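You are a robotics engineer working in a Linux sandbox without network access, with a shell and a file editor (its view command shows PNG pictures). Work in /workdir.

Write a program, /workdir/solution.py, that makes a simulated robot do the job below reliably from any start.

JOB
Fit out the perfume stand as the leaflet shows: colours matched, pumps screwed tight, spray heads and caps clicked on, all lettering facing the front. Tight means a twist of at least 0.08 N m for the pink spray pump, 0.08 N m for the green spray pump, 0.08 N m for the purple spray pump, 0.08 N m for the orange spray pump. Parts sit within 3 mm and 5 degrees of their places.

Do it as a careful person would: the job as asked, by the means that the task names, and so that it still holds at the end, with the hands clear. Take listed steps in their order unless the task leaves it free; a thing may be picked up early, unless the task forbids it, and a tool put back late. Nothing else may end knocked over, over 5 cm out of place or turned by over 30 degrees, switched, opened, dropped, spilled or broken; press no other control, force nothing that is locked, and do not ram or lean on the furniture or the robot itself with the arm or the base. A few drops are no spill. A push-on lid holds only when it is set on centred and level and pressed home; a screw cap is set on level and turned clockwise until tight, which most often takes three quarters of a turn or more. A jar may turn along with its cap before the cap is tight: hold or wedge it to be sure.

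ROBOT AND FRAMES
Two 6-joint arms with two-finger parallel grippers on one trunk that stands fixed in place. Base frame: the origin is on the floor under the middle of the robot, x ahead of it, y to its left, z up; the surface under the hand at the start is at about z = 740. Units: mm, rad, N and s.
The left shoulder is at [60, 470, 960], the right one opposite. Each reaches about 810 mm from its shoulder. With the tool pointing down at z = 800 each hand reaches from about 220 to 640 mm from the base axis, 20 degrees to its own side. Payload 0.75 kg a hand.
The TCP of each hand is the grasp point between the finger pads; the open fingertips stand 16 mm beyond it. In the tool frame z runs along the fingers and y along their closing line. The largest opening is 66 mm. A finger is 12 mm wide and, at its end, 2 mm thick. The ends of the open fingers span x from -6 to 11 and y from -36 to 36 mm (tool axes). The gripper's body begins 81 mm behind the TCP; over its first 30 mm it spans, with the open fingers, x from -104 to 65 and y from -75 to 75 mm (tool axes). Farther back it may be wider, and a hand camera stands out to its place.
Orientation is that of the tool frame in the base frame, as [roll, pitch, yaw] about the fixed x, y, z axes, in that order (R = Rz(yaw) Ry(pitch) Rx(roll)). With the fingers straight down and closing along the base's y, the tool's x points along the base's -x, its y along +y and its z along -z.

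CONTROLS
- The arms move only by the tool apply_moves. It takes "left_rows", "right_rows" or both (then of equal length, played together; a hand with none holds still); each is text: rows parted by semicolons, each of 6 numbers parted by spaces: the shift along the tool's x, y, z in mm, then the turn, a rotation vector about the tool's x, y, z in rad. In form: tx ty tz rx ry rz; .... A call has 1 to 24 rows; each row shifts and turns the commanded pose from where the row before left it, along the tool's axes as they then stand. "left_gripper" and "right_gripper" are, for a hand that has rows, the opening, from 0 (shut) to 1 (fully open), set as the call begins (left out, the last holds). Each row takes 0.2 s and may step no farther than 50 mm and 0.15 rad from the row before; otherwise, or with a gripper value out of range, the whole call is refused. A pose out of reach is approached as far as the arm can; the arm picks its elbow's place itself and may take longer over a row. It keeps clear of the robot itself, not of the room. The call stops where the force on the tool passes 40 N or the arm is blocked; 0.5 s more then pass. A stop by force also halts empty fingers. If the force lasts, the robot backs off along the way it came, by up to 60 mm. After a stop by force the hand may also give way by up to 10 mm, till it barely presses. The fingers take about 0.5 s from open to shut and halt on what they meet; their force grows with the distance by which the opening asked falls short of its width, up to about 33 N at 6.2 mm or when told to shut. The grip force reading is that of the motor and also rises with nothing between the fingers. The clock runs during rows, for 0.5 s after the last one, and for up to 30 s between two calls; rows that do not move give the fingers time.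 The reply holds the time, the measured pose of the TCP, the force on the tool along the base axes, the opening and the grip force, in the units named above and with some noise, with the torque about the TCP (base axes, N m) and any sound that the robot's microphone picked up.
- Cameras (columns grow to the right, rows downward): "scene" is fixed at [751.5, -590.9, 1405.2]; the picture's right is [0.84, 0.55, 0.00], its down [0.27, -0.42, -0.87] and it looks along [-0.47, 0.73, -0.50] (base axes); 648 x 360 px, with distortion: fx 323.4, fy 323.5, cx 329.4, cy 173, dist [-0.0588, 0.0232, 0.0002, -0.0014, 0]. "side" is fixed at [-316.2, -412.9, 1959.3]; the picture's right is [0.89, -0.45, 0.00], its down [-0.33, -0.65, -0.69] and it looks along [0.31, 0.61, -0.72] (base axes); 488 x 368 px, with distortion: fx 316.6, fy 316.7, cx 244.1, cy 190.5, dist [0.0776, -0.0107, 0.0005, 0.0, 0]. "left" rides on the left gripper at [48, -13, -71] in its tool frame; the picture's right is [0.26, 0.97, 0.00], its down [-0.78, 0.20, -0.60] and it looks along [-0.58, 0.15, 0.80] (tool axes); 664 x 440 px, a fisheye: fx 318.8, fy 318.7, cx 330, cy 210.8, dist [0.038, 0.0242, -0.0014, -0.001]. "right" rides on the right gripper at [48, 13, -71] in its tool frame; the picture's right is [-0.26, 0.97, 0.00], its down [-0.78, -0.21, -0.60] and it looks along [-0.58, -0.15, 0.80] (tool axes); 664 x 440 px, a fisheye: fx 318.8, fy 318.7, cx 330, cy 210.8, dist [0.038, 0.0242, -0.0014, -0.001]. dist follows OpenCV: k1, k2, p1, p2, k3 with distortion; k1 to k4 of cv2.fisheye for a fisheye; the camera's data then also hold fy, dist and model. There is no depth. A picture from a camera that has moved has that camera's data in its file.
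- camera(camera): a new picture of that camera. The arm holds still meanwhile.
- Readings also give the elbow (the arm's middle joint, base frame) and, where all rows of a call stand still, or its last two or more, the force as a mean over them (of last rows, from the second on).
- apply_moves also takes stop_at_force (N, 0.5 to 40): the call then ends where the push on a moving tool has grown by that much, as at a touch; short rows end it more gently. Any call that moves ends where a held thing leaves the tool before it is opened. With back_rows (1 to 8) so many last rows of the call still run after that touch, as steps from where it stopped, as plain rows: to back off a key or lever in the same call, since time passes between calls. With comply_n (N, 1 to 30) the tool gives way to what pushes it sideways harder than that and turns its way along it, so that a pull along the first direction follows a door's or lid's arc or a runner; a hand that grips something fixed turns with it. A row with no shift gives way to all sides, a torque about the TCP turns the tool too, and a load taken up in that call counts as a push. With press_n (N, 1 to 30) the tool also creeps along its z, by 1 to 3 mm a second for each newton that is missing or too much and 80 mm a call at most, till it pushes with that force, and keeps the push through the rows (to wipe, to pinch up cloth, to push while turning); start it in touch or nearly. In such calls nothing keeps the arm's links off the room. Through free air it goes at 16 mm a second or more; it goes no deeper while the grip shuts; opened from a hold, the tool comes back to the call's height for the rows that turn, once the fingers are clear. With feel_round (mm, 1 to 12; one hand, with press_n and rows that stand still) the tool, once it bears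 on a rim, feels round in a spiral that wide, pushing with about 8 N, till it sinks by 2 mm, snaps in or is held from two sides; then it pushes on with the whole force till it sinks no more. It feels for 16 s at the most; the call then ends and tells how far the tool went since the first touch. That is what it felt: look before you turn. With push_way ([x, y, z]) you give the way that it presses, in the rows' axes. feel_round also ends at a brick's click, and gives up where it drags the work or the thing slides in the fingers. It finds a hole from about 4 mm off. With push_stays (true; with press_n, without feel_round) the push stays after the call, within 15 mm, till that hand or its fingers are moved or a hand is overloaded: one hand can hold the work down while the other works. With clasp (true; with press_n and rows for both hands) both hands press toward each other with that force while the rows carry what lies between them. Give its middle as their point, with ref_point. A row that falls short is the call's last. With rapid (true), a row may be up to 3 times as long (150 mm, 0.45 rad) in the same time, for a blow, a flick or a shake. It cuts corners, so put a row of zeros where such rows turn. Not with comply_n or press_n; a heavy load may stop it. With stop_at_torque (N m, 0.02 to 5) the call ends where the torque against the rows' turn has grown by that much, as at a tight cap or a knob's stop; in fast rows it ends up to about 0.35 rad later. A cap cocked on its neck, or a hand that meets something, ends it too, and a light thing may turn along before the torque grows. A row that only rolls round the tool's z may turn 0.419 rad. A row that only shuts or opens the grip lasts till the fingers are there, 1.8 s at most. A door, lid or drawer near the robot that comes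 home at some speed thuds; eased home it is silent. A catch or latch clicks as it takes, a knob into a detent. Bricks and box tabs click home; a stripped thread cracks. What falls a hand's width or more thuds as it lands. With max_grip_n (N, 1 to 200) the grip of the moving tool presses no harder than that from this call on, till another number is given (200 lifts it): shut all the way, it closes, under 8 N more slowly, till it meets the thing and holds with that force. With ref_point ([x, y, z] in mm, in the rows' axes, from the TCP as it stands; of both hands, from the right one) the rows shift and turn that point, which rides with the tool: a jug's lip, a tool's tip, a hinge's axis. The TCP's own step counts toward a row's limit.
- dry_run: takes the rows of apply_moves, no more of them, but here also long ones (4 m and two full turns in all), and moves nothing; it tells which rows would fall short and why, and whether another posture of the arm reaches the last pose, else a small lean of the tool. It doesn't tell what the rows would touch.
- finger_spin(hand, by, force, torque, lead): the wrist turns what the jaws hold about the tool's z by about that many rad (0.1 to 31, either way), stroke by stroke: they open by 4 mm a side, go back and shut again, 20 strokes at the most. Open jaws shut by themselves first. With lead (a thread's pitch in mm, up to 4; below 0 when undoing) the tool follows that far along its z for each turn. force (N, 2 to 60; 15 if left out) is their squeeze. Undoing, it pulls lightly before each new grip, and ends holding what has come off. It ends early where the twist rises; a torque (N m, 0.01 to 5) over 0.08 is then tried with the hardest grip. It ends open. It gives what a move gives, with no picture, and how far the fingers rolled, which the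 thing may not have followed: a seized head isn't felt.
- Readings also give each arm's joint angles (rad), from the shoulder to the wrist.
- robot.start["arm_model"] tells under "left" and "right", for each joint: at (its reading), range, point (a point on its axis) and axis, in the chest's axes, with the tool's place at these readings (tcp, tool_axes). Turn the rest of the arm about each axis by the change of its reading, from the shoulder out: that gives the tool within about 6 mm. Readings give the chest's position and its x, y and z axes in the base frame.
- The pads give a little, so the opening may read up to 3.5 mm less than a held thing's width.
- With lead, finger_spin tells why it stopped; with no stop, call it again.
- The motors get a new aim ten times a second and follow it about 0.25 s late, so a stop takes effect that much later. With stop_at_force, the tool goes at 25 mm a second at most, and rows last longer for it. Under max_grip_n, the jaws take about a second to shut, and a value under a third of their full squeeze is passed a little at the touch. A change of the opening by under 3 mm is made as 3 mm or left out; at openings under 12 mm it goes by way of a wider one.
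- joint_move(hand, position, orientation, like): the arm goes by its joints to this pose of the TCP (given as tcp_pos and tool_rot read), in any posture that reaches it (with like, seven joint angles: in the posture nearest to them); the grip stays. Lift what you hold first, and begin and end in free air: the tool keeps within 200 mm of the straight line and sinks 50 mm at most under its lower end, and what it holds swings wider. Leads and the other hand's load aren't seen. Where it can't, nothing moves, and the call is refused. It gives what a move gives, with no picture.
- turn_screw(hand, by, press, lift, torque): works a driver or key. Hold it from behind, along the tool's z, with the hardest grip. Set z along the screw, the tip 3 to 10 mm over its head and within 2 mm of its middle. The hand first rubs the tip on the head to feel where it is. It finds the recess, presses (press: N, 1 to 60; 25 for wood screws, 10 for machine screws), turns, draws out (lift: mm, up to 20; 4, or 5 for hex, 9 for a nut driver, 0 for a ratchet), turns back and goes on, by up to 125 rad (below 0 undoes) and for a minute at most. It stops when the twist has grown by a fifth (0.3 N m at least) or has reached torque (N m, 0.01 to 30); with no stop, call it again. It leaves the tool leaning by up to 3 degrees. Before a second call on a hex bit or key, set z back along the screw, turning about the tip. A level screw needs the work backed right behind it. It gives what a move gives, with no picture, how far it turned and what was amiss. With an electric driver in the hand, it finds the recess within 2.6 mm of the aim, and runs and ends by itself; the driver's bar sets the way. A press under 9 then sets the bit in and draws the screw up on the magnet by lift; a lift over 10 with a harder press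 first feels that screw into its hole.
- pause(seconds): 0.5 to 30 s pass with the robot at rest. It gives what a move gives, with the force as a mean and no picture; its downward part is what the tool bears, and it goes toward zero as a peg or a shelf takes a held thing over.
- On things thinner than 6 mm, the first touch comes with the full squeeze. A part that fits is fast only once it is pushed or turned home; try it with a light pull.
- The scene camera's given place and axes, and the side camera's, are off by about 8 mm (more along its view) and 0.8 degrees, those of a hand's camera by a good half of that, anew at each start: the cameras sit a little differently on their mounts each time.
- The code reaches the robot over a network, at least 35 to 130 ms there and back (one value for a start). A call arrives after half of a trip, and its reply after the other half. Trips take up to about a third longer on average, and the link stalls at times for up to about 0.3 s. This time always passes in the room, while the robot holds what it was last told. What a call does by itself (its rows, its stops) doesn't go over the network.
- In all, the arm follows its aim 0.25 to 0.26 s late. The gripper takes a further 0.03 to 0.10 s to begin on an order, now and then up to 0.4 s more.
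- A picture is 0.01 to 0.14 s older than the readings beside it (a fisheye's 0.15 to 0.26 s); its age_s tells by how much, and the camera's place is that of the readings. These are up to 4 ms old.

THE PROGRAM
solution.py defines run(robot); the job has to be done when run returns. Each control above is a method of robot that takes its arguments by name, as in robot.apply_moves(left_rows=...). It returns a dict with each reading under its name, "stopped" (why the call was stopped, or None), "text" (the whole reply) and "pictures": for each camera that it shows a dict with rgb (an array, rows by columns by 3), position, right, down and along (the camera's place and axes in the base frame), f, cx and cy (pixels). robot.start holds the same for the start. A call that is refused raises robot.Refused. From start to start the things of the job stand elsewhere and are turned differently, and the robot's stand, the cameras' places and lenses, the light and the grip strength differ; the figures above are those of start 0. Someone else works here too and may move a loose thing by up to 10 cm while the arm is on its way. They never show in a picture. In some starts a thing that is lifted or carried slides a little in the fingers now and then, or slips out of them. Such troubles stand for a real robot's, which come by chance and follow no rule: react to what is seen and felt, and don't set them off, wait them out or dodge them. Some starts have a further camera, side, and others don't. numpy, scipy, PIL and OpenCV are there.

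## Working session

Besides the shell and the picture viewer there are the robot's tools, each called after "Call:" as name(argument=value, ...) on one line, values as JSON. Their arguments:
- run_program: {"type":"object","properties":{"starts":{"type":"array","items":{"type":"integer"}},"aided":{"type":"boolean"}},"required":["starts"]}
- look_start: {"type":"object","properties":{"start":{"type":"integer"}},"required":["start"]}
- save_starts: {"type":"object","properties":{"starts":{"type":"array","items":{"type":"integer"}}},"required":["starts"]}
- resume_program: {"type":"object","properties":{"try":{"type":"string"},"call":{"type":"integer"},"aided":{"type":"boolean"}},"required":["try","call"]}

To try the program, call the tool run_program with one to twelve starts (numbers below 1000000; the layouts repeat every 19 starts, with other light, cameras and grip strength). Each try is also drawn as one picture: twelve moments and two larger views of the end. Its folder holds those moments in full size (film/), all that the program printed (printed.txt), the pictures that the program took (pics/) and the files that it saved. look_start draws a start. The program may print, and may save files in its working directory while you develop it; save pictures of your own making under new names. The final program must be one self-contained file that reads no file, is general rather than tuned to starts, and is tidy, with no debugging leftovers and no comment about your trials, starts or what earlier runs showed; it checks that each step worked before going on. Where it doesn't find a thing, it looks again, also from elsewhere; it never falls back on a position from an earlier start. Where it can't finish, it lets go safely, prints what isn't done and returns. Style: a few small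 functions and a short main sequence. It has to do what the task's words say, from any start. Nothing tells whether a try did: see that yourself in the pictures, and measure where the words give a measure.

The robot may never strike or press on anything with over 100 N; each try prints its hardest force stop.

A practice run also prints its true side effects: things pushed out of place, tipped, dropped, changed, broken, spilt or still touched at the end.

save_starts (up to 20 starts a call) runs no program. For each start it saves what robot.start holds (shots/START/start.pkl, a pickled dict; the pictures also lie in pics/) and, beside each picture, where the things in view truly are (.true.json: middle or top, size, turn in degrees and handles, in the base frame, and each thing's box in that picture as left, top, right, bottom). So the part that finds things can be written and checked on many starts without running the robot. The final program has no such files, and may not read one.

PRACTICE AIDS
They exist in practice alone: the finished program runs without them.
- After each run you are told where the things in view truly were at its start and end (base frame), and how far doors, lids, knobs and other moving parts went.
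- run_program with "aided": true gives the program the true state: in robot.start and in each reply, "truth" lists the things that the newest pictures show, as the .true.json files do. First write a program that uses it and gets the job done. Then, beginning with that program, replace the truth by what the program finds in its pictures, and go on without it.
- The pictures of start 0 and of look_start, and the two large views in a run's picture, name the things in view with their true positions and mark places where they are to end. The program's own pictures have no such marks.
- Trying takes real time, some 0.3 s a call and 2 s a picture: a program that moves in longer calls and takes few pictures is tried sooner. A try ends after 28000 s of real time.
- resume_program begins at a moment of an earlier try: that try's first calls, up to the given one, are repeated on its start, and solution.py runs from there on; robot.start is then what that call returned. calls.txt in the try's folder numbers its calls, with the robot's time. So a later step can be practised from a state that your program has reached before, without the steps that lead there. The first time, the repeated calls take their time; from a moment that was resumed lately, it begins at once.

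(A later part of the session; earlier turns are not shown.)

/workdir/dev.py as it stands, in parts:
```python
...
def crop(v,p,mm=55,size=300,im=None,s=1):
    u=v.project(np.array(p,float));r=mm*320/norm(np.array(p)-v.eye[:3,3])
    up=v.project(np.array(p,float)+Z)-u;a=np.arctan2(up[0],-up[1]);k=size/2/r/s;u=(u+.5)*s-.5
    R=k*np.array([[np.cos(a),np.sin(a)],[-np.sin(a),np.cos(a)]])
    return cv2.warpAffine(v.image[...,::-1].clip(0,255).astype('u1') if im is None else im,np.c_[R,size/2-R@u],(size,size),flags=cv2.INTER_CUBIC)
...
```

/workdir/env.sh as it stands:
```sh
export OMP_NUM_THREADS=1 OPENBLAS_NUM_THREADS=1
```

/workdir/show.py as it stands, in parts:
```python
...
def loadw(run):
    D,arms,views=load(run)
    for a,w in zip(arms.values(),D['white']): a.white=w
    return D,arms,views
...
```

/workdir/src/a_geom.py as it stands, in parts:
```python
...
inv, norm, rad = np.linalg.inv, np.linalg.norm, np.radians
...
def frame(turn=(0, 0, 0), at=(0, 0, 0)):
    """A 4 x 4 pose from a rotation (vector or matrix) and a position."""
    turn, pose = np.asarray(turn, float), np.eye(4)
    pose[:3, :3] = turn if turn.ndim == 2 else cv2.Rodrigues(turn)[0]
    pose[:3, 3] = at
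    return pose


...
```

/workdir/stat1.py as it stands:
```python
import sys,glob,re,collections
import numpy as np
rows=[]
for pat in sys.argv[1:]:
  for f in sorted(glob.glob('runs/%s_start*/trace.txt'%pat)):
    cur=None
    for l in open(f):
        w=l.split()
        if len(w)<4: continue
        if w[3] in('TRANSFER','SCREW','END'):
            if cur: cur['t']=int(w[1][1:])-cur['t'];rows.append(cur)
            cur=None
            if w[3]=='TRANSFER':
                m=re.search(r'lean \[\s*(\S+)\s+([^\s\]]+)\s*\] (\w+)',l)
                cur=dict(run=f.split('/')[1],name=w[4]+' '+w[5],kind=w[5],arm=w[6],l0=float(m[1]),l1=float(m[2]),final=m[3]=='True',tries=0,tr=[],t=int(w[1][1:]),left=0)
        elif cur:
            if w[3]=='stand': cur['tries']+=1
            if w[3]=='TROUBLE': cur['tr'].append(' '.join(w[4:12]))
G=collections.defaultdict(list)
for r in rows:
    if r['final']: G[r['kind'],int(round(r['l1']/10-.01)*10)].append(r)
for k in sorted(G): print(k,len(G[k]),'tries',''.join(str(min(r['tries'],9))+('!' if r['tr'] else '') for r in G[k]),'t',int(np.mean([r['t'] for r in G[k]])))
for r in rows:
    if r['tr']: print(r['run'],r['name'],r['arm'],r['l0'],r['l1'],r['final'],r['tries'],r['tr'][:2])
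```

View /workdir/v/show.png

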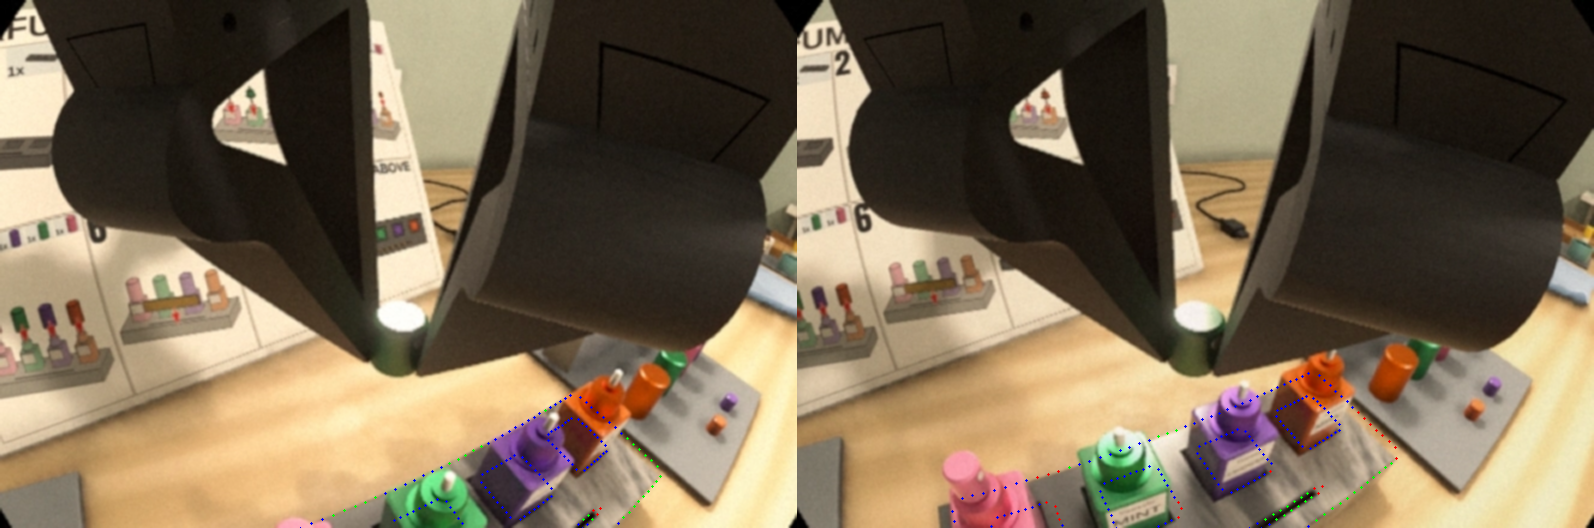

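```bash
cd /workdir && sed -n '1,/^class Edges/p' src/c_view.py; cat src/f_find.py
```

```text
# ---------------------------------------------------------------- pictures

TABLE, STAND_TOP = 740.0, 770.0
FINGER = np.array([[(x, y, z) for x in xs for y in ys] for xs, ys, z in (
    ((-1.2, 8.5), (-0.2, 2), 15.8), ((-22, 20.5), (5.7, 26.5), -42), ((-26, 29), (6.5, 32), -50),
    ((-26, 30), (7, 35), -62), ((-20, 26), (8, 38), -81))])


def fingers(opening):
    """The corners of both fingers' cross sections, from the tip back, in the tool frame."""
    return (FINGER + opening / 2 * Y) * np.array([[1, 1, 1], [1, -1, 1]])[:, None, None]


def sample(image, pixels):
    flat = pixels.reshape(-1, pixels.shape[-2], 2).astype(np.float32)
    out = cv2.remap(image, flat[..., 0], flat[..., 1], cv2.INTER_LINEAR)
    return out.reshape(pixels.shape[:-1] + image.shape[2:])


class View:
    """A picture from a hand's camera."""

    def __init__(self, arm, picture=None):
        picture = picture or arm.robot.camera(camera=arm.side)['pictures'][arm.side]
        self.arm, self.joints, self.opening = arm, arm.joints, arm.opening
        self.focal, self.centre = np.array([picture['f'], picture['fy']]), np.array([picture['cx'], picture['cy']])
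        self.bend = np.r_[picture['dist'][::-1], 1]
        self.image = cv2.GaussianBlur(picture['rgb'].astype(np.float32), (0, 0), 0.7)
        self.labels, self.load = {}, []
        self.place()

    def place(self):
        """Works out where the camera was and which pixels the fingers leave free."""
        self.eye = self.arm.tool(self.joints) @ self.arm.mount()
        free = np.zeros(self.image.shape[:2], np.uint8)
        free[3:-3, 3:-3] = 1
        for finger in carry(inv(self.arm.mount()), fingers(self.opening)):
            for a, b in zip(finger, finger[1:]):
                sections = [self.lens(a + share * (b - a)) for share in np.linspace(0, 1, 5)]
                for pair in zip(sections, sections[1:]):
                    cv2.fillConvexPoly(free, cv2.convexHull(np.vstack(pair).round().astype(np.int32)), 0)
        self.free = cv2.erode(free, np.ones((5, 5))).astype(np.float32)

    def paint(self, mask, solids, value, grow=0):
        """Draws convex solids into a mask."""
        for corners in solids:
            seen = carry(inv(self.eye), corners)
            if (seen[:, 2] > 0.2 * norm(seen, axis=1)).all():
                hull = cv2.convexHull((self.lens(seen) * 8).round().astype(np.int32))
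                cv2.fillConvexPoly(mask, hull, value, shift=3)
                if grow:
                    cv2.polylines(mask, [hull], True, value, 2 * grow, shift=3)
        return mask

    def past(self, solids):
        """This view without the pixels that the solids cover."""
        view = copy.copy(self)
        view.free = self.paint(self.free.copy(), solids, 0, 3)
        return view

    def lens(self, points, zoom=None):
        off = np.hypot(points[..., 0], points[..., 1]) + 1e-9
        angle = np.minimum(np.arctan2(off, points[..., 2]), 1.6)
        scale = angle * np.polyval(self.bend, angle ** 2) / off * (1 + (self.arm.errors[15] if zoom is None else zoom))
        return points[..., :2] * scale[..., None] * self.focal + self.centre

    def project(self, points):
        return self.lens(carry(inv(self.eye), points))

    def ray(self, pixels):
        flat = (np.asarray(pixels, float) - self.centre) / self.focal / (1 + self.arm.errors[15])
        angle = size = norm(flat, axis=-1, keepdims=True) + 1e-9
        for _ in range(8):
            angle = size / np.polyval(self.bend, angle ** 2)
        return np.concatenate([flat / size * np.sin(angle), np.cos(angle)], -1) @ self.eye[:3, :3].T

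    def labels_at(self, pixels):
        if not self.labels:
            self.labels['all'] = labels_of(self.image, self.arm.white)
        column, row = np.moveaxis(np.clip(pixels + 0.5, 0, np.subtract(self.free.shape[::-1], 1)).astype(int), -1, 0)
        return np.where(self.free[row, column] > 0, self.labels['all'][row, column], LABEL['hidden'])

    def from_above(self, grid):
        """The picture and its free pixels at a grid of points."""
        pixels = self.project(grid)
        return sample(self.image, pixels), sample(self.free, pixels) > 0.99


def level_grid(xs, ys, z):
    return np.stack(np.meshgrid(xs, ys, [z], indexing='ij'), -1)[:, :, 0]


def least_squares(residuals, sigma, scale, rounds=3, start=None):
    """Robust Gauss-Newton fit of values expected near zero. Gives the values and their covariance."""
    x = np.zeros(len(sigma)) if start is None else start / sigma
    for _ in range(rounds):
        miss = residuals(x * sigma)
        slope = np.array([residuals((x + 1e-4 * e) * sigma) - miss for e in np.eye(len(x))]) / 1e-4
        change = np.zeros(len(x))
        for _ in range(4):
            weighted = slope / (1 + ((miss + change @ slope) / scale) ** 2)
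            normal = weighted @ slope.T + np.eye(len(x))
            change = -np.linalg.solve(normal, weighted @ miss + x)
        x = x + change
    return x * sigma, inv(normal) * np.outer(sigma, sigma)


class Edges:


# ---------------------------------------------------------------- finding parts

WORKSPACE = np.array([(170, -560, TABLE + 2), (760, 600, TABLE + 84)])
TRAY_TOP, RACK_TOP, VOXEL = 748.0, 801.0, 4.0


def votes(views, points):
    """For each label and point, in how many pictures the point falls on that label."""
    counts = np.zeros((len(LABEL), len(points)), np.float32)
    for view in views:
        counts[view.labels_at(view.project(points)), np.arange(len(points))] += 1
    return counts


def nearest_views(views, point, count=10):
    """The closest of the pictures that show a point."""
    seeing = [view for view in views if view.labels_at(view.project(point)) != LABEL['hidden']]
    return sorted(seeing, key=lambda view: norm(view.eye[:3, 3] - point))[:count]


def outside(solids, points):
    """How far points lie outside the nearest of some convex solids."""
    faces = [ConvexHull(corners).equations for corners in solids]
    return np.min([(points @ face[:, :3].T + face[:, 3]).max(1) for face in faces], 0, initial=99)


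def voxels(low, high, step):
    return np.stack(np.meshgrid(*[np.arange(a, b, step) for a, b in zip(low, high)]), -1).reshape(-1, 3)


def trust_for(colour):
    """How much each label says about a colour. Glare and other colours may merely hide it."""
    return np.array([{colour: 1, 'wood': 1, 'grey': 1, 'hidden': 0}.get(name, 0.4) for name in LABEL])


def coloured(counts, colour):
    return counts[LABEL[colour]] > 0.45 * trust_for(colour) @ counts + 0.6


def clumps(points, radius, count):
    """The middles of the largest heaps of points, seen from above."""
    middles = []
    while len(points) > 2 and len(middles) < count:
        tree = cKDTree(points[:, :2])
        near, far = (tree.query_ball_point(points[:, :2], r, return_length=True) for r in (radius, 2 * radius))
        densest = points[np.argmax(near - 0.3 * far)]
        heap = norm(points[:, :2] - densest[:2], axis=1) < 1.3 * radius
        middles.append(points[heap].mean(0))
        points = points[norm(points[:, :2] - middles[-1][:2], axis=1) > 1.5 * radius]
    return middles


def postures(kind):
    """The ways in which a part may stand or lie, with the heights of its origin, leaving out those that look alike."""
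    standing = {'bottle': range(0, 90, 15), 'plate': range(0, 180, 3)}.get(kind, [0])
    lying = {'pump': range(0, 360, 20), 'plate': []}.get(kind, range(0, 180, 15))
    floors = np.array([TABLE, TRAY_TOP, STAND_TOP])
    tipped = frame(rad(99 if kind == 'pump' else 90) * X)
    radius = -carry(tipped, PIECES[kind][0][0])[:, 2].min()
    return ([(frame(rad(yaw) * Z), [RACK_TOP] if kind == 'pump' else floors) for yaw in standing]
            + [(frame(rad(yaw) * Z) @ tipped, floors + radius) for yaw in lying])


def likeness(views, part, pose, body, moves=np.zeros((1, 3))):
    """For each move of a pose: how much more of the part's colour lies just inside its outline than just outside."""
    total, weight = np.zeros(len(moves)), np.zeros(len(moves))
    colour = np.array([{part.colour: 1, 'glare': 0.4}.get(name, 0) for name in LABEL])
    trust = trust_for(part.colour)
    body, middle = carry(pose, body), carry(pose, body.mean(0))
    for view in views:
        hull = cv2.convexHull(view.project(body).astype(np.float32))[:, 0]
        loop = np.vstack([hull, hull[:1]])
        length = np.r_[0, np.cumsum(norm(np.diff(loop, axis=0), axis=1))]
        rim = np.column_stack([np.interp(np.arange(36) * length[-1] / 36, length, side) for side in loop.T])
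        out = unit(np.roll(rim, -1, 0) - np.roll(rim, 1, 0))[:, ::-1] * [1, -1]
        rim = rim + (view.project(middle + moves) - view.project(middle))[:, None]
        for gap in np.array([1, 1.5]) + np.array([0.1, 0.3]) * cv2.contourArea(hull) / length[-1]:
            inner, outer = view.labels_at(rim - gap * out), view.labels_at(rim + gap * out)
            seen = trust[inner] * (outer != LABEL['hidden'])
            total, weight = total + (seen * (colour[inner] - colour[outer])).sum(1), weight + seen.sum(1)
    return total / (weight + 20)


def guesses(views, part, points):
    """For each heap of coloured points, the pose in which a part looks most like it. The best comes first."""
    found, size = [], np.ptp(part.body, axis=0).max()
    span = np.linspace(-1, 1, 9) * min(4 + size / 5, 16)
    for middle in clumps(points, size / 2, 10):
        near, tries = nearest_views(views, middle, 8), []
        for turn, heights in postures(part.kind):
            pose = shift(*(middle - carry(turn, part.body.mean(0)))[:2], heights[0]) @ turn
            moves = np.array(list(itertools.product(span, span, np.subtract(heights, heights[0]))))
            scores = likeness(near, part, pose, part.body, moves)
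            tries.append((scores.max(), shift(*moves[scores.argmax()]) @ pose))
        found.append(max(tries, key=lambda guess: guess[0]))
    return [pose for _, pose in sorted(found, key=lambda guess: -guess[0])]


def top_faces(part, pose):
    """A bottle's upper face. It keeps its colour in pictures in which the sides mirror the table."""
    heights = part.body @ pose[2, :3].round()
    return [part.body[heights > heights.max() - 2]] if part.kind == 'bottle' else []


def resemblance(views, part, pose):
    """Above 1 where the pictures clearly show a part at a pose."""
    least = 0.27 if part.kind == 'plate' else 0.42
    return max(likeness(views, part, pose, body)[0] for body in [part.body] + top_faces(part, pose)) / least


def slid_lengthwise(views, pose):
    """Moves the name plate to where the yellow of its upper edge ends. Its outline hardly tells that."""
    slides, steps = np.arange(-16, 16.1, 0.5), 0
    for view, end in itertools.product(views, (1, -1)):
        image, free = view.from_above(carry(pose, np.add.outer(slides, (59 * end, 61 * end))[..., None] * X + 22 * Z))
        steps += free.all(1) * np.maximum((image[:, 0] - image[:, 1]) @ [1, 1, -2], 0)
    return pose @ shift(slides[np.argmax(steps - 0.01 * abs(slides))])


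def refine(views, part, pose, reaches=(10, 7, 5, 3, 2, 2)):
    """Fits a part's outline to the pictures. Gives the pose and the number of points that then lie on edges."""
    tilt, pieces = (0.002, part.top) if abs(pose[2, 2]) > 0.99 else (0.08 if part.kind == 'pump' else 0.01, part.pieces)
    models = [pieces] + [[(face, True), pieces[1]] for face in top_faces(part, pose)]
    pose, edges, _ = fit(part_edges(views, part.colour, *models), pose, [tilt, tilt, 0.12, 4, 4, 1.5], reaches,
                         shift(*carry(pose, part.body.mean(0))))
    return slid_lengthwise(views, pose) if part.kind == 'plate' else pose, sum(marks.hits().sum() for marks in edges)


def reversals(part, pose):
    """The poses of a lying part that only its unpainted pieces tell apart."""
    turns = {'bottle': 2, 'pump': 18}.get(part.kind, 1) if pose[2, 2] < 0.5 else 1
    middle = shift(*carry(pose, part.body.mean(0)))
    return [middle @ frame(2 * np.pi * i / turns * Z) @ inv(middle) @ pose for i in range(turns)]


def recognise(views, part, points):
    """Gives a part the pose at which the pictures show it, or None."""
    part.pose = None
    for guess in guesses(views, part, points)[:2]:
        near = nearest_views(views, carry(guess, part.body.mean(0)), 8)
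        pose = max((refine(near[:5], part, pose, (8, 5, 3)) for pose in reversals(part, guess)), key=lambda found: found[1])[0]
        pose = refine(near, part, pose)[0]
        DBG.append((part.name, round(resemblance(near, part, pose), 2), len(near)))
        if resemblance(near, part, pose) > 1:
            part.pose, part.searches = pose, 0
            part.evidence = expectation(part)
            return


def mark_shows(view, part, pose):
    """From -1 to 1: how surely a picture shows a part's mark where this pose has it."""
    points = carry(pose, part.mark.points)
    towards = view.eye[:3, 3] - points.mean(0)
    facing = unit(towards) @ pose[:3, :3] @ part.mark.facing
    pixels = view.project(points)
    labels = view.labels_at(pixels)
    if facing < 0.2 or (labels == LABEL['hidden']).mean() > 0.1:
        return 0
    weight, own = min(facing * part.mark.size * 27 / norm(towards), 1) ** 2, labels == LABEL[part.colour]
    if part.kind == 'bottle':
        label = part.mark.points[:, 2] > 35
        return weight * own[~label].mean() ** 2 * (1 - 2 * own[label].mean())
    light = np.log(sample(view.image, pixels[None])[0].mean(1) + 10)
    plane = np.c_[part.mark.points, np.ones(len(points))]
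    mottling = np.std(light - plane @ np.linalg.lstsq(plane, light, rcond=None)[0])
    DBG.append((part.name, round(facing, 2), round(weight, 2), round(own.mean(), 2), round(mottling, 3)))
    return weight * (own.mean() > 0.35) * np.clip(2 * mottling / part.mark.contrast - 2, -1, 1)


def in_front(view, part, solids):
    """Those solids that may hide a part in a picture."""
    return [solid for solid in solids if norm(solid.mean(0) - view.eye[:3, 3]) < norm(part.middle() - view.eye[:3, 3])]


def turn_right_way(views, part, others):
    """Adds what the pictures tell about a part's mark, and takes the likeliest look-alike pose. Tells if that is another."""
    for view in views:
        clear = view.past(in_front(view, part, others))
        part.evidence += [mark_shows(clear, part, pose) for pose in part.alike()]
    best = np.argmax(part.evidence + 0.01 * (np.arange(part.mark.count) == 0))
    part.pose, part.evidence = part.alike()[best], np.roll(part.evidence, -best)
    return best > 0


def expectation(part):
    """Before a mark is seen: standing parts are likely upright, and a plate likely faces the robot."""
    return np.array([-pose[:3, :3] @ part.mark.facing @ {'plate': X, 'bottle': 0 * X}.get(part.kind, Z) for pose in part.alike()]) / 2


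def find_parts(views, parts, known, low=WORKSPACE[0], high=WORKSPACE[1]):
    """Looks for parts, the largest first. Known are the solids that they cannot be in, by colour."""
    points = voxels(np.maximum(low, WORKSPACE[0]), np.minimum(high, WORKSPACE[1]), VOXEL)
    counts = votes(views, points)
    for colour in {part.colour for part in parts}:
        left, taken = points[coloured(counts, colour)], list(known.get(colour, []))
        left = left[outside(known[None], left) > 3]
        for part in sorted((part for part in parts if part.colour == colour), key=lambda part: -ConvexHull(part.body).volume):
            clear = [view.past(taken) for view in views]
            left = left[coloured(votes(clear, left), colour)]
            recognise(clear, part, left)
            taken += part.solids()


def find_leaflet(views):
    """The leaflet as a flight of solids. Its dark print lies on a plane that leans away from the robot."""
    points = voxels((380, -520, TABLE + 30), (900, 620, TABLE + 290), 6.0)
    seen, dark = np.zeros((2, len(points)))
    for view in views:
        light, pixels = view.image.mean(2), view.project(points)
        ink = light < 0.7 * cv2.morphologyEx(light, cv2.MORPH_CLOSE, np.ones((25, 25)))
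        column, row = np.clip(pixels + 0.5, 0, np.subtract(light.shape[::-1], 1)).astype(int).T
        seen, dark = seen + view.free[row, column], dark + view.free[row, column] * ink[row, column]
    points = points[(dark > 0.7 * seen + 1) & (points[:, 2] > TABLE + 85)]
    planes = [frame(rad(yaw) * Z, TABLE * Z) @ frame(rad(20) * Y) for yaw in range(-30, 31)]
    depths = [np.sort(carry(inv(plane), points)[:, 0]) for plane in planes]
    crowds = np.array([np.searchsorted(d, d + 8) - np.searchsorted(d, d - 8) for d in depths])
    if not crowds.size or crowds.max() < 30:
        return []
    i, j = np.unravel_index(crowds.argmax(), crowds.shape)
    local = carry(inv(planes[i]), points)
    print_on = np.sort(local[abs(local[:, 0] - depths[i][j]) < 8, 1])
    first = np.argmax(np.searchsorted(print_on, print_on + 410) - np.arange(len(print_on)))
    side = print_on[(print_on >= print_on[first]) & (print_on < print_on[first] + 410)]
    foot = frame(yaw_of(planes[i]) * Z) @ shift(depths[i][j] / np.cos(rad(20)), (side[0] + side[-1]) / 2)
    DBG.append((crowds.max(), len(points), side[-1] - side[0]))
    half = 235 - (side[-1] - side[0] - 380) / 2
    return [carry(foot, block(70 - 0.18 * z, half, TABLE, TABLE + z + 15) + (64 + 0.18 * z) * X) for z in range(0, 300, 15)]


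def bare_table(views):
    """Spots with room round them where the pictures show the bare table."""
    grid = level_grid(np.arange(200, 700, 5.0), np.arange(-450, 551, 5.0), TABLE)
    seen, bare = np.zeros((2, *grid.shape[:2]))
    for view in views:
        labels, light = view.labels_at(view.project(grid)), view.from_above(grid)[0].mean(2)
        bare += np.isin(labels, [LABEL['wood'], LABEL['glare']]) & (light > 0.6 * np.percentile(view.image.mean(2), 85))
        seen += labels != LABEL['hidden']
    spare = 5 * cv2.distanceTransform(np.pad(bare > 0.5 * seen + 0.5, 1).astype(np.uint8), cv2.DIST_L2, 5)[1:-1, 1:-1]
    spots = []
    for point in sorted(grid[spare > 28], key=lambda point: abs(point[1])):
        if all(norm(point - other) > 35 + abs(point[1]) / 5 for other in spots):
            spots.append(point)
    return spots
```

```bash
cd /workdir && . ./env.sh && cat > tr.sh <<'E'
#!/bin/sh
# tr.sh run from to [n]
awk "/$2/{f=1} f{print} /$3/{if(f&&n++)exit}" /workdir/runs/$1/trace.txt | grep -v " lead " | cut -c1-170 | awk '{ $2=""; print }' | sed 's/  */ /g' | head -${4:-60}
E
chmod +x tr.sh; grep -n "TEXT.*left the tool" runs/023_*/trace.txt | cut -c1-150; ./tr.sh 023_start125 "TRANSFER gold" "END" 70
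```

```text
runs/023_start125/trace.txt:108:c213 t377 v63 TEXT stopped in row 3 (left hand): the held thing left the tool; the commanded pose is now the measured 
runs/023_start125/trace.txt:532:c863 t1409 v179 TEXT stopped in row 8 (left hand): the held thing left the tool; the commanded pose is now the measure
runs/023_start126/trace.txt:492:c835 t1305 v192 TEXT stopped in row 5 (left hand): the held thing left the tool; the commanded pose is now the measure
runs/023_start127/trace.txt:90:c185 t309 v60 TEXT stopped in row 3 (left hand): the held thing left the tool; the commanded pose is now the measured o
runs/023_start128/trace.txt:65:c134 t249 v46 TEXT stopped in row 7 (left hand): the held thing left the tool; the commanded pose is now the measured o
runs/023_start144/trace.txt:217:c368 t597 v84 TEXT stopped in row 8 (left hand): the held thing left the tool; the commanded pose is now the measured 
c852 v177 TRANSFER gold plate left lean [10.01 1. ] True [481.78 108.82 753.58]
c856 v179 locate gold plate [ 0.08 0.8 -0.41] [ 0.01 0. -0.05] 2.42
c859 v179 glide [ -5.52 6.15 -10.95] [-1.2 0.79 0.1 ]
c860 v179 glide [ 5.05 -3.69 -6.21] [0.04 0.5 0.39]
c861 v179 grip 2.20 33.40
c863 v179 TEXT stopped in row 8 (left hand): the held thing left the tool; the commanded pose is now the measured one stopped in row 8 (left hand): the held thing l
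c863 v179 TROUBLE the left arm was stopped in row 8 (left hand): the held thing left the tool; the commanded pose is now the measured one
c877 v184 identify gold plate None [ 0.36 -0.48]
c902 v196 identify gold plate None [ 0.36 -0.48]
c902 v196 TROUBLE the gold plate is not to be seen
c918 v201 identify gold plate ([293.21 272.88 738.86] [0. 0. 1.]) [ 0.49 -0.57]
c918 v201 plan 3.20
c918 v201 TRANSFER gold plate left lean [ 0.01 11. ] True [481.78 108.82 753.58]
c922 v203 locate gold plate [ 0.72 -4.66 -1.26] [-0. -0.01 4.08] 0.32
c922 v203 TROUBLE the gold plate is not where it was
c936 v208 identify gold plate None [ 0.49 -0.57]
c961 v220 identify gold plate None [ 0.49 -0.57]
c961 v220 TROUBLE the gold plate is not to be seen
c977 v225 identify gold plate None [ 0.49 -0.57]
c1002 v237 identify gold plate None [ 0.49 -0.57]
c1002 v237 TROUBLE the gold plate is not to be seen
c1016 v242 identify gold plate None [ 0.49 -0.57]
c1041 v254 identify gold plate None [ 0.49 -0.57]
c1041 v254 TROUBLE the gold plate is not to be seen
c1055 v259 identify gold plate None [ 0.49 -0.57]
c1080 v271 identify gold plate None [ 0.49 -0.57]
c1080 v271 TROUBLE the gold plate is not to be seen
c1096 v276 identify gold plate ([284.18 265.6 738.72] [ 0. -0. 1.]) [ 0.12 -0.58]
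c1096 v276 plan 3.40
c1096 v276 TRANSFER gold plate left lean [15.03 4. ] True [481.78 108.82 753.58]
c1101 v278 locate gold plate [ 7.7 -0.52 -3.42] [0.02 0. 0.56] 0.08
c1101 v278 TROUBLE the gold plate is not where it was
c1105 v278 END cpu 104.34 (gold plate)
```

```bash
cd /workdir && . ./env.sh && for s in 125 126 127 128 144; do echo == $s; grep -v " lead " runs/023_start$s/trace.txt | awk '/TRANSFER|SCREW/{t=$0} /TEXT.*left the tool/{print t; print p2; print p1; print $1,$2,$3,$5,$6,$7,$8; n=4} {if(n>0&&!/TEXT|TROUBLE/){print;n--}; p2=p1;p1=$0}' | cut -c1-140 | head -9; done
```

```text
== 125
c202 t356 v61 TRANSFER purple bottle left lean [0.64 0.  ] True [437.34 123.48 750.48]
c211 t372 v63 glide [-1.02  0.97 -7.64] [ 0.52 -0.62 -0.02]
c212 t375 v63 grip 31.30 22.90
c213 t377 v63 stopped in row 3
c227 t402 v68 identify purple bottle ([350.42  94.75 739.91] [-0. -0.  1.]) [1. 0. 0. 0.]
c229 t406 v69 inspect orange bottle True [ 1.66 -5.23 -4.01  0.  ]
c229 t406 v69 plan 0.40
c229 t406 v69 TRANSFER orange bottle left lean [0.12 0.  ] True [424.48 179.02 750.48]
c852 t1391 v177 TRANSFER gold plate left lean [10.01  1.  ] True [481.78 108.82 753.58]
== 126
c823 t1284 v190 TRANSFER gold plate left lean [20.05  9.  ] True [381.14 -31.76 753.01]
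c832 t1300 v192 glide [-2.    0.96 -8.44] [ 0.22 -0.79 -0.88]
c833 t1302 v192 grip 2.00 26.80
c835 t1305 v192 stopped in row 5
c849 t1329 v197 identify gold plate ([325.45 161.17 747.64] [-0.  0.  1.]) [ 0.34 -0.55]
c849 t1329 v197 plan 4.20
c849 t1329 v197 TRANSFER gold plate left lean [20.  9.] True [381.14 -31.76 753.01]
c853 t1334 v199 locate gold plate [-0.13 -0.13  0.1 ] [ 0.02  0.02 -0.19] 2.26
== 127
c121 t225 v43 TRANSFER purple bottle left lean [0.05 0.  ] True [418.68  63.14 749.95]
c181 t303 v60 hold purple bottle [ 0.64  0.02 -2.08] [-0.13 -2.29 -0.13] [0.22 0.09 0.07 0.13 0.08 0.06 0.1  0.06 0.1 ] 127 14.20
c183 t306 v60 glide [ -3.8    7.56 -13.3 ] [  5.27 -10.19  17.58]
c185 t309 v60 stopped in row 3
c198 t330 v65 identify purple bottle ([399.51  70.22 786.23] [ 0.59 -0.8   0.  ]) [ 1.  0.  0. -4.]
c198 t330 v65 plan 16.80
c198 t330 v65 TRANSFER purple bottle left lean [0.46 0.  ] False [240.45  65.2  755.9 ]
c202 t337 v67 locate purple bottle [ 0.51  0.21 -0.43] [-0.96 -0.59 -0.6 ] 1.93
== 128
c123 t231 v44 TRANSFER purple bottle left lean [30.08 30.  ] False [305. -40. 740.]
c131 t242 v46 glide [ 1.78 -2.98 -4.2 ] [0.45 0.   0.18]
c132 t245 v46 grip 31.50 22.80
c134 t249 v46 stopped in row 7
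c147 t272 v51 identify purple bottle ([609.89 171.5  754.95] [ 0.22 -0.98  0.02]) [ 0.    0.   -4.46 -0.98]
c147 t272 v51 inspect purple bottle False [ 0.    0.   -4.46 -0.98]
c149 t278 v52 inspect purple bottle True [ 0.    0.   -5.46 -0.98]
c149 t278 v52 plan 22.90
== 144
c356 t577 v82 TRANSFER purple pump left lean [40.42 60.  ] True [437.03 123.12 812.78]
c365 t590 v84 glide [ 0.4   0.42 -2.72] [-0.23 -0.19  2.65]
c366 t593 v84 grip 18.50 22.30
c368 t597 v84 stopped in row 8
c382 t621 v89 identify purple pump ([486.01 497.39 751.26] [-0.71 -0.69 -0.15]) [-0.08]
c382 t621 v89 plan 7.90
c382 t621 v89 TRANSFER purple pump left lean [38.74 60.  ] True [437.03 123.12 812.78]
c387 t634 v91 locate purple pump [-1.26  0.26  0.24] [ 0.13  0.2  -0.6 ] 1.08
```

```bash
cd /workdir && . ./env.sh && python - <<'E'
from show import *
D,arms,views=loadw('023_start125')
P=frame(rad(-83)*Z,(290,263,745))
cv2.imwrite('v/show.png',np.vstack([np.hstack([crop(views[i],P[:3,3]+[10,30,0],130,380) for i in ids]) for ids in ((177,179,180,181),(182,183,197,202))]))
for c,k,r in D['moves']:
    if 861<=c<=864: print(c,r['left_tcp_pos'],r['left_opening'],r['left_tool_rot'],len(k['left_rows'].split(';')))
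E
```

```text
861 [325.7, 282.5, 777.3] 2.2 [3.136, -0.155, 1.899] 6
862 [325.0, 283.4, 798.3] 2.2 [3.141, -0.16, 1.897] 3
863 [358.3, 249.0, 847.5] 0.0 [3.049, -0.089, 2.62] 24
864 [358.0, 248.8, 847.5] 10.1 [3.051, -0.091, 2.618] 3
```

View /workdir/v/show.png

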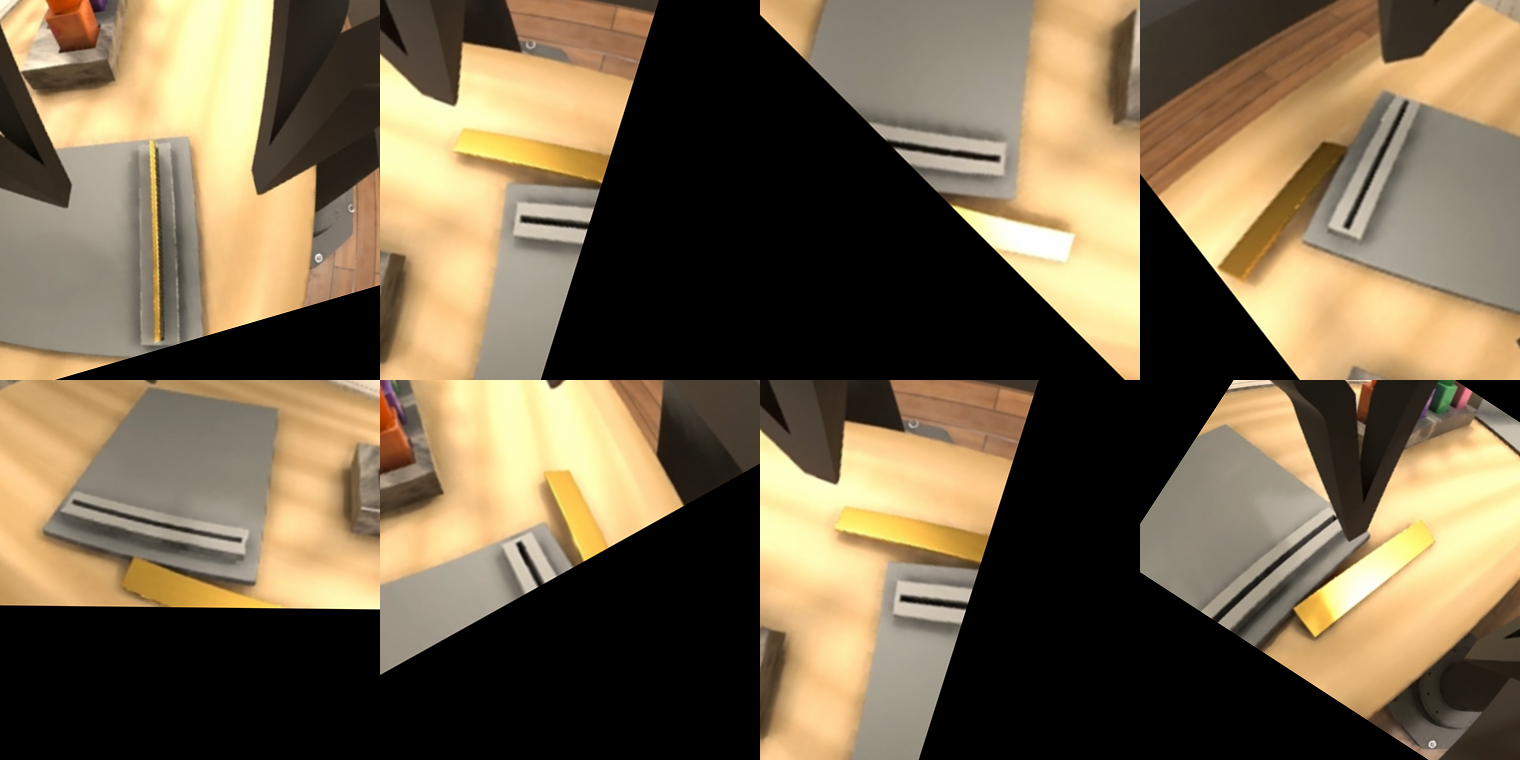

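```bash
cd /workdir && . ./env.sh && python stat1.py 023 | grep -v start127 | cut -c1-170; grep -v " lead " runs/023_start144/trace.txt | grep -B12 -A8 "TEXT.*force on the tool" | cut -c1-150 | awk '{ $2=""; print }' | sed 's/  */ /g'
```

```text
('bottle', 0) 32 tries 112111110!1321115!1211111111111121 t 45
('bottle', 10) 11 tries 1121110!1121 t 41
('bottle', 20) 5 tries 11113 t 52
('bottle', 30) 2 tries 5!1 t 72
('bottle', 50) 3 tries 511 t 63
('cap', 0) 15 tries 111150!111111121 t 42
('cap', 10) 8 tries 11110!111 t 36
('cap', 20) 7 tries 10!14111 t 43
('cap', 30) 11 tries 15!1115!51511 t 61
('cap', 40) 4 tries 1113 t 48
('cap', 50) 4 tries 1121 t 45
('cap', 60) 1 tries 5! t 118
('head', 0) 26 tries 1115!0!0!0!11115!5!5!5!5!5!5!111110!10! t 58
('head', 10) 11 tries 11110!0!5!1111 t 42
('head', 20) 12 tries 1115!5!110!1111 t 50
('head', 30) 8 tries 11111111 t 46
('head', 40) 7 tries 111113!1 t 54
('head', 60) 2 tries 5!1 t 96
('plate', 0) 4 tries 0!0!11 t 62
('plate', 10) 10 tries 1110!0!11111 t 78
('pump', 0) 9 tries 111111111 t 39
('pump', 10) 8 tries 11111221 t 46
('pump', 20) 5 tries 11121 t 45
('pump', 30) 9 tries 111111111 t 43
('pump', 40) 7 tries 1212!111 t 53
('pump', 50) 6 tries 111121 t 56
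('pump', 60) 7 tries 10110!11 t 47
023_start123 orange bottle left 30.0 30.0 True 5 ['the orange bottle does not go into its']
023_start123 purple cap right 30.0 29.81 True 5 ['the purple cap does not go into its']
023_start124 orange head right 0.01 0.12 True 5 ['the orange head does not go into its']
023_start125 purple bottle left 10.27 10.0 False 0 ['the purple bottle is not where it was']
023_start125 purple bottle left 0.64 0.0 True 0 ['the left arm was stopped in row 3']
023_start125 gold plate left 10.01 1.0 True 0 ['the left arm was stopped in row 8', 'the gold plate is not to be seen']
023_start125 gold plate left 0.01 11.0 True 0 ['the gold plate is not where it was', 'the gold plate is not to be seen']
023_start125 gold plate left 15.03 4.0 True 0 ['the gold plate is not where it was']
023_start126 green head right 5.0 4.94 True 0 ['the fingers did not close well on the']
023_start126 green head right 9.99 9.94 True 0 ['the green head is not where it was']
023_start126 purple head right 0.0 0.04 True 0 ['the purple head is not where it was']
023_start126 purple head right 0.01 0.04 True 0 ['things are not as they seemed']
023_start126 green head right 14.99 14.94 True 0 ['things are not as they seemed']
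023_start126 pink cap right 20.04 19.92 True 0 ['the pink cap is not where it was']
023_start126 green cap right 10.05 9.89 True 0 ['the green cap is not where it was']
023_start126 purple cap right 0.03 0.08 True 0 ['the purple cap is not where it was']
023_start126 gold plate left 20.05 9.0 True 0 ['the left arm was stopped in row 5']
023_start128 purple bottle left 30.08 30.0 False 0 ['the left arm was stopped in row 7']
023_start128 pink cap right 30.03 29.98 True 5 ['the pink cap does not go into its']
023_start129 purple bottle left 10.45 10.0 True 0 ['the purple bottle is not where it was']
023_start129 purple pump left 39.99 40.0 True 2 ['the purple bottle is not in its seat']
023_start129 orange head left 20.01 19.91 True 0 ['things are not as they seemed']
023_start130 purple cap right 29.77 60.0 True 5 ['the purple cap does not go into its']
023_start131 orange head right 0.0 0.11 True 0 ['things are not as they seemed']
023_start144 purple pump left 40.42 60.0 True 0 ['the left arm was stopped in row 8']
023_start144 purple head right 40.0 39.96 True 3 ['the right arm was stopped in row 2']
023_start144 purple head left 4.92 5.02 True 0 ['the purple head is not where it was']
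023_start144 purple head right 30.46 59.94 True 5 ['the purple head does not go into its']
c622 v128 glide [-4.18 0.19 -8.63] [2.45 2.1 8.23]
c628 v130 hold purple head [-0.05 0.19 -1.03] [0.08 0.64 0.02] [0.66] 41 11.80
c628 v130 stand [ 0.08 -0.3 0.06] [-0.01 0. 0. ] 0.97 214
c628 v130 stack purple pump [-0.01 0.14 -0.05] 0.70 0.76 37
c630 v131 hold purple head [ 0. 0. -0.] [-0. -0. 0.] [ 0. -0.1 -0.1 -0.1 -0.1 -0.1 -0.1 -0.1 -0.1] 0 11.80
c632 v131 glide [-4.03 -0.31 -2.61] [ 0.15 -0.49 0.09]
c633 v131 glide [-0.99 -0.58 -9.71] [0.43 0.63 2.46]
c634 v131 glide [-0.19 -0.54 -1.22] [-0.01 0.07 0.12]
c635 v131 glide [-0.73 -0.09 -5.9 ] [0.03 0.14 1.57]
c636 v131 push 9 -0.87 (5.90 5.20 15.60) 1
c637 v131 push 14 -3.84 (-1.30 -2.90 17.90) 1
c638 v131 push 19 -3.79 (16.90 22.60 24.60) 1
c639 v131 TEXT stopped in row 2 (right hand): the force on the tool passed its limit at 40 N (the readings are from after the stop); the command
c639 v131 TROUBLE the right arm was stopped in row 2 (right hand): the force on the tool passed its limit at 40 N (the readings are from after t
c640 v131 TEXT None stops so far: 1, the hardest at 40 N
c641 v131 TEXT None stops so far: 1, the hardest at 40 N
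c642 v131 TEXT None stops so far: 1, the hardest at 40 N
c643 v131 TEXT None stops so far: 1, the hardest at 40 N
c644 v131 TEXT None stops so far: 1, the hardest at 40 N
c645 v131 TEXT None stops so far: 1, the hardest at 40 N
c646 v132 hold purple head [-0.05 -0.09 -0.03] [ 0.01 0.63 -0. ] [0.54 0.52 0.22 0.32 0.42 0.1 0.23 0.26 0.06] 25 11.80
```

```bash
cd /workdir && . ./env.sh && ./tr.sh 023_start124 "TRANSFER orange head.*True" "TROUBLE" 30; echo; ./tr.sh 023_start123 "TRANSFER purple cap.*True" "TROUBLE" 36;  echo; ./tr.sh 023_start128 "TRANSFER pink cap.*True" "TROUBLE" 36
```

```text
c548 v114 TRANSFER orange head right lean [0.01 0.12] True [261.13 -9.63 828.98]
c552 v116 locate orange head [-0.01 1.24 1.25] [-0. 0. -1.48] 1.68
c555 v116 glide [ 0.53 -2.85 -10.95] [ 0.25 -0.57 -0.25]
c556 v116 glide [-2.06 0.35 -7.72] [ 0.34 -0.15 -0.01]
c557 v116 grip 12.00 23.80
c562 v118 hold orange head [ 0.83 -0.08 0.07] [-0.05 1.37 0. ] [0.98] 50 12.00
c562 v118 stand [-1.47 -1.08 -0.71] [0.02 0. 0.08] 0.91 158
c562 v118 stack orange pump [ 0.6 0.18 -0.02] 0.71 0.91 35
c564 v119 hold orange head [ 0.26 -0.02 -0.28] [-0.08 0.08 0. ] [1.] 25 12.00
c566 v119 glide [ -0.74 -0.72 -10.59] [-0.73 -0.78 0.52]
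c567 v119 glide [ 1.97 -1. -8.53] [ 0.07 1.04 -0.16]
c568 v119 glide [-0.14 -1.17 5.34] [0.09 0.89 0.34]
c569 v119 glide [-0.04 -0.76 -9.17] [0.31 1.42 3.55]
c570 v119 push 9 3.71 (2.60 7.60 19.30) 3
c571 v119 push 14 1.80 (4.70 12.50 24.30) 3
c572 v119 push 19 -4.60 (3.60 7.90 22.80) 3
c578 v121 hold orange head [ 0.34 -0.01 2.1 ] [-0. -0.14 -0. ] [ 0.13 0.06 0.02 0.07 0.02 0.02 -0.1 -0.1 0.02] 48 11.40
c578 v121 stand [-0.28 -0.64 -0.04] [-0. 0.01 -0.05] 0.87 151
c578 v121 stack orange pump [ 0.49 0.15 -0.42] 0.71 0.84 37
c580 v122 hold orange head [ 0.32 -0. 2.02] [ 0. -0.11 -0. ] [ 0.17 0.07 0.02 0.02 0.02 0.02 -0.1 -0.1 0.02] 24 11.40
c582 v122 glide [ 1.79 -6.13 -13.21] [-0.01 1.05 0.22]
c583 v122 glide [-0.36 -2.12 -8.18] [0.21 0.24 0.74]
c584 v122 glide [-1.27 0.1 -4.72] [ 0.17 -0.45 -0.16]
c585 v122 push 9 -3.72 (0.70 0.50 11.00) 3
c586 v122 push 14 -4.10 (3.40 7.20 20.20) 3
c587 v122 push 19 -4.09 (3.50 4.80 24.20) 3
c593 v124 hold orange head [ 0.34 -0.01 2.1 ] [-0. -0.12 0. ] [ 0.12 0.06 0.02 0.07 0.02 0.02 -0.1 -0.1 0.02] 48 11.40
c593 v124 stand [0.08 0.28 0.71] [0.01 0.01 0.02] 0.90 149
c593 v124 stack orange pump [-0.27 -0.59 0.5 ] 0.80 0.84 37
c595 v125 hold orange head [ 0.32 -0. 2.04] [ 0. -0.11 -0. ] [ 0.12 0.06 0.02 0.06 0.02 0.02 -0.1 -0.1 0.02] 24 11.40

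c855 v164 TRANSFER purple cap right lean [30. 29.81] True [479.21 31.45 809.98]
c860 v166 locate purple cap [-0.35 -0.43 0.05] [-0.01 0.03 -0.85] 1.75
c863 v166 glide [ -4.71 -6.28 -13.34] [0.36 0.39 0.67]
c864 v166 glide [ 3.55 5.03 -5.65] [-0.7 -0.46 0.25]
c865 v166 grip 25.20 17.20
c870 v168 hold purple cap [ 1.05 0.12 -0.94] [-0.67 -0.54 0.05] [0.94] 207 25.20
c870 v168 stand [ 0.52 -0.29 0.82] [-0.01 0. 0.05] 0.97 100
c870 v168 stack purple head [ 0.64 -0.45 -0.9 ] 0.76 0.81 54
c872 v169 hold purple cap [-0.3 -0.05 0.11] [-0.13 -0.42 0. ] [0.89] 104 25.20
c874 v169 glide [ -2.8 -1.87 -10.2 ] [ 0.21 0.55 -0.3 ]
c875 v169 glide [ 0.73 -2.89 -7.97] [-0.39 -0.07 0.09]
c876 v169 glide [ -0.27 -0.58 -10.78] [0.25 0.48 0.01]
c877 v169 glide [ -0.32 -0.83 -11.99] [0.2 0.03 1.02]
c878 v169 glide [ -1.38 0.79 -11.51] [1.32 1.79 6.75]
c884 v171 hold purple cap [ 0.13 0.08 -0.18] [-0.12 2.58 0.06] [0.93] 207 25.20
c884 v171 stand [-0.03 0.44 -0.13] [-0.01 -0. -0.01] 0.97 100
c884 v171 stack purple head [ 0.11 -0.07 -0.03] 0.78 0.87 54
c886 v172 hold purple cap [-0.33 -0.14 0. ] [ 0.45 1.07 -0. ] [0.82] 104 25.20
c888 v172 glide [ 1.4 -4.52 -10.2 ] [-0.77 -0.33 -0.66]
c889 v172 glide [ 0.05 -0.56 -7.33] [0.91 1.2 1.46]
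c890 v172 glide [-0.74 -0.98 4.07] [ 0.25 -0.48 -0.96]
c891 v172 glide [ -1.69 1.41 -11.65] [ 0.49 -0.42 0.55]
c892 v172 glide [ -0.7 0.18 -12.54] [ 0.32 -0.87 -1.04]
c893 v172 glide [-0.23 -0.12 -9.45] [0.89 3.19 7.7 ]
c899 v174 hold purple cap [ 0. 0.12 -0.06] [-0.33 0.96 0.03] [0.91] 210 25.20
c899 v174 stand [-0.59 -1.28 0.81] [-0. 0.01 -0.12] 0.96 85
c899 v174 stack purple head [ 0.42 1.19 -0.44] 0.82 0.91 56
c901 v175 hold purple cap [-0.13 -0.1 -0.05] [ 0.36 0.51 -0. ] [0.9] 105 25.20
c903 v175 glide [ 0.01 -2.94 -11.03] [-0.67 0.49 -1.22]
c904 v175 glide [-0.06 -1.37 -6.77] [-0.04 0.76 -0.21]
c905 v175 glide [-0.11 -0.87 -6.77] [-0.21 -0.39 -0.52]
c906 v175 glide [ -1.74 1.66 -11.49] [0.4 0.25 0.7 ]
c907 v175 glide [ -0.27 -0.14 -11.19] [0.68 2.14 6.94]
c913 v177 hold purple cap [ 0.05 0.11 -0.05] [-0.18 0.58 0.04] [0.88] 208 25.20
c913 v177 stand [ 0.15 0.18 -0.05] [-0.01 0. 0.03] 0.97 78
c913 v177 stack purple head [-0.19 -0.23 0.09] 0.85 0.93 57

c634 v134 TRANSFER pink cap right lean [30.03 29.98] True [445.01 72.91 811.31]
c638 v136 locate pink cap [-0.59 2.17 0.57] [0.01 0.02 0.36] 2.05
c641 v136 glide [ 5.86 -0.38 -5.51] [-2.71 0.78 -1.16]
c642 v136 glide [ 3.83 -0.97 -7.06] [-0.22 0.12 -0.47]
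c643 v136 grip 26.20 18.80
c648 v138 hold pink cap [ 0.6 0.02 -0.7 ] [-1.5 -1.16 -0.03] [0.93] 206 26.20
c648 v138 stand [ 0.51 0.55 -0.36] [-0. 0. -0.26] 1.00 18
c648 v138 stack pink head [-0.49 0.46 -0.95] 0.97 0.98 41
c650 v139 hold pink cap [ 0.03 -0.04 -0.04] [-0.11 0.09 -0. ] [0.97] 106 26.20
c652 v139 glide [ 1.31 -3.19 -7.24] [0.1 0.59 0.14]
c653 v139 glide [-0.02 -1.39 -5.02] [0.1 0.94 1.02]
c654 v139 glide [ 0.2 -1.28 -7.9 ] [-0.84 -1.39 -5.09]
c655 v139 glide [ 0.05 -0.54 -15.72] [ 0.08 -0.49 -0.68]
c656 v139 glide [ 0.63 -1.01 -10.57] [1.62 1.83 7.28]
c662 v141 hold pink cap [-0.13 0.03 -0.04] [0.37 2.13 0. ] [0.98] 214 26.00
c662 v141 stand [0.3 0.26 0.3 ] [ 0. -0. 0.13] 1.00 20
c662 v141 stack pink head [-0.14 -0.02 0.1 ] 0.96 1.00 49
c664 v142 hold pink cap [-0.12 -0.02 0.01] [-0. 0.39 0. ] [0.96] 107 26.00
c666 v142 glide [ 1.49 -3.25 -6.04] [-0.81 0.29 -1.59]
c667 v142 glide [ 0.32 -1.51 -7.07] [0.85 0.32 2.27]
c668 v142 glide [-3.11 1.32 -1.88] [ 0.25 -0.76 -2.59]
c669 v142 glide [-0.69 -0.1 -8.5 ] [0.44 0.12 1.51]
c670 v142 glide [ -0.79 -0.8 -15.23] [-1.26 0.52 -1.21]
c671 v142 glide [ 1.5 -1.38 -9.26] [1. 1.2 6.35]
c677 v144 hold pink cap [-0.13 0.05 -0.03] [0.34 1.02 0. ] [0.97] 212 26.00
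c677 v144 stand [ 0.07 -0.25 -0.07] [-0. 0. 0.09] 1.00 17
c677 v144 stack pink head [0.24 0.32 0.34] 0.98 1.00 51
c679 v145 hold pink cap [-0.05 0.02 0.02] [0.02 0. 0.02] [0.98] 106 26.00
c681 v145 glide [ 1.69 -4.86 -7.11] [-0.61 2.08 1.15]
c682 v145 glide [ 0.58 -2.84 -6.16] [0.28 0.66 1.39]
c683 v145 glide [ -0.04 -1.82 -12. ] [-0.15 -0.42 -1.36]
c684 v145 glide [ -0.36 -1.07 -16.57] [ 0.3 -0.62 0.49]
c685 v145 glide [ 0.6 -0.8 -10.96] [1.79 1.55 6.27]
c691 v147 hold pink cap [-0.24 -0.05 -0. ] [-0.12 2.34 0.01] [0.99] 218 26.00
c691 v147 stand [-0.11 -0.07 0.33] [ 0. -0. 0.02] 1.00 16
c691 v147 stack pink head [ 0.17 -0.02 -0.46] 0.97 1.00 51
```

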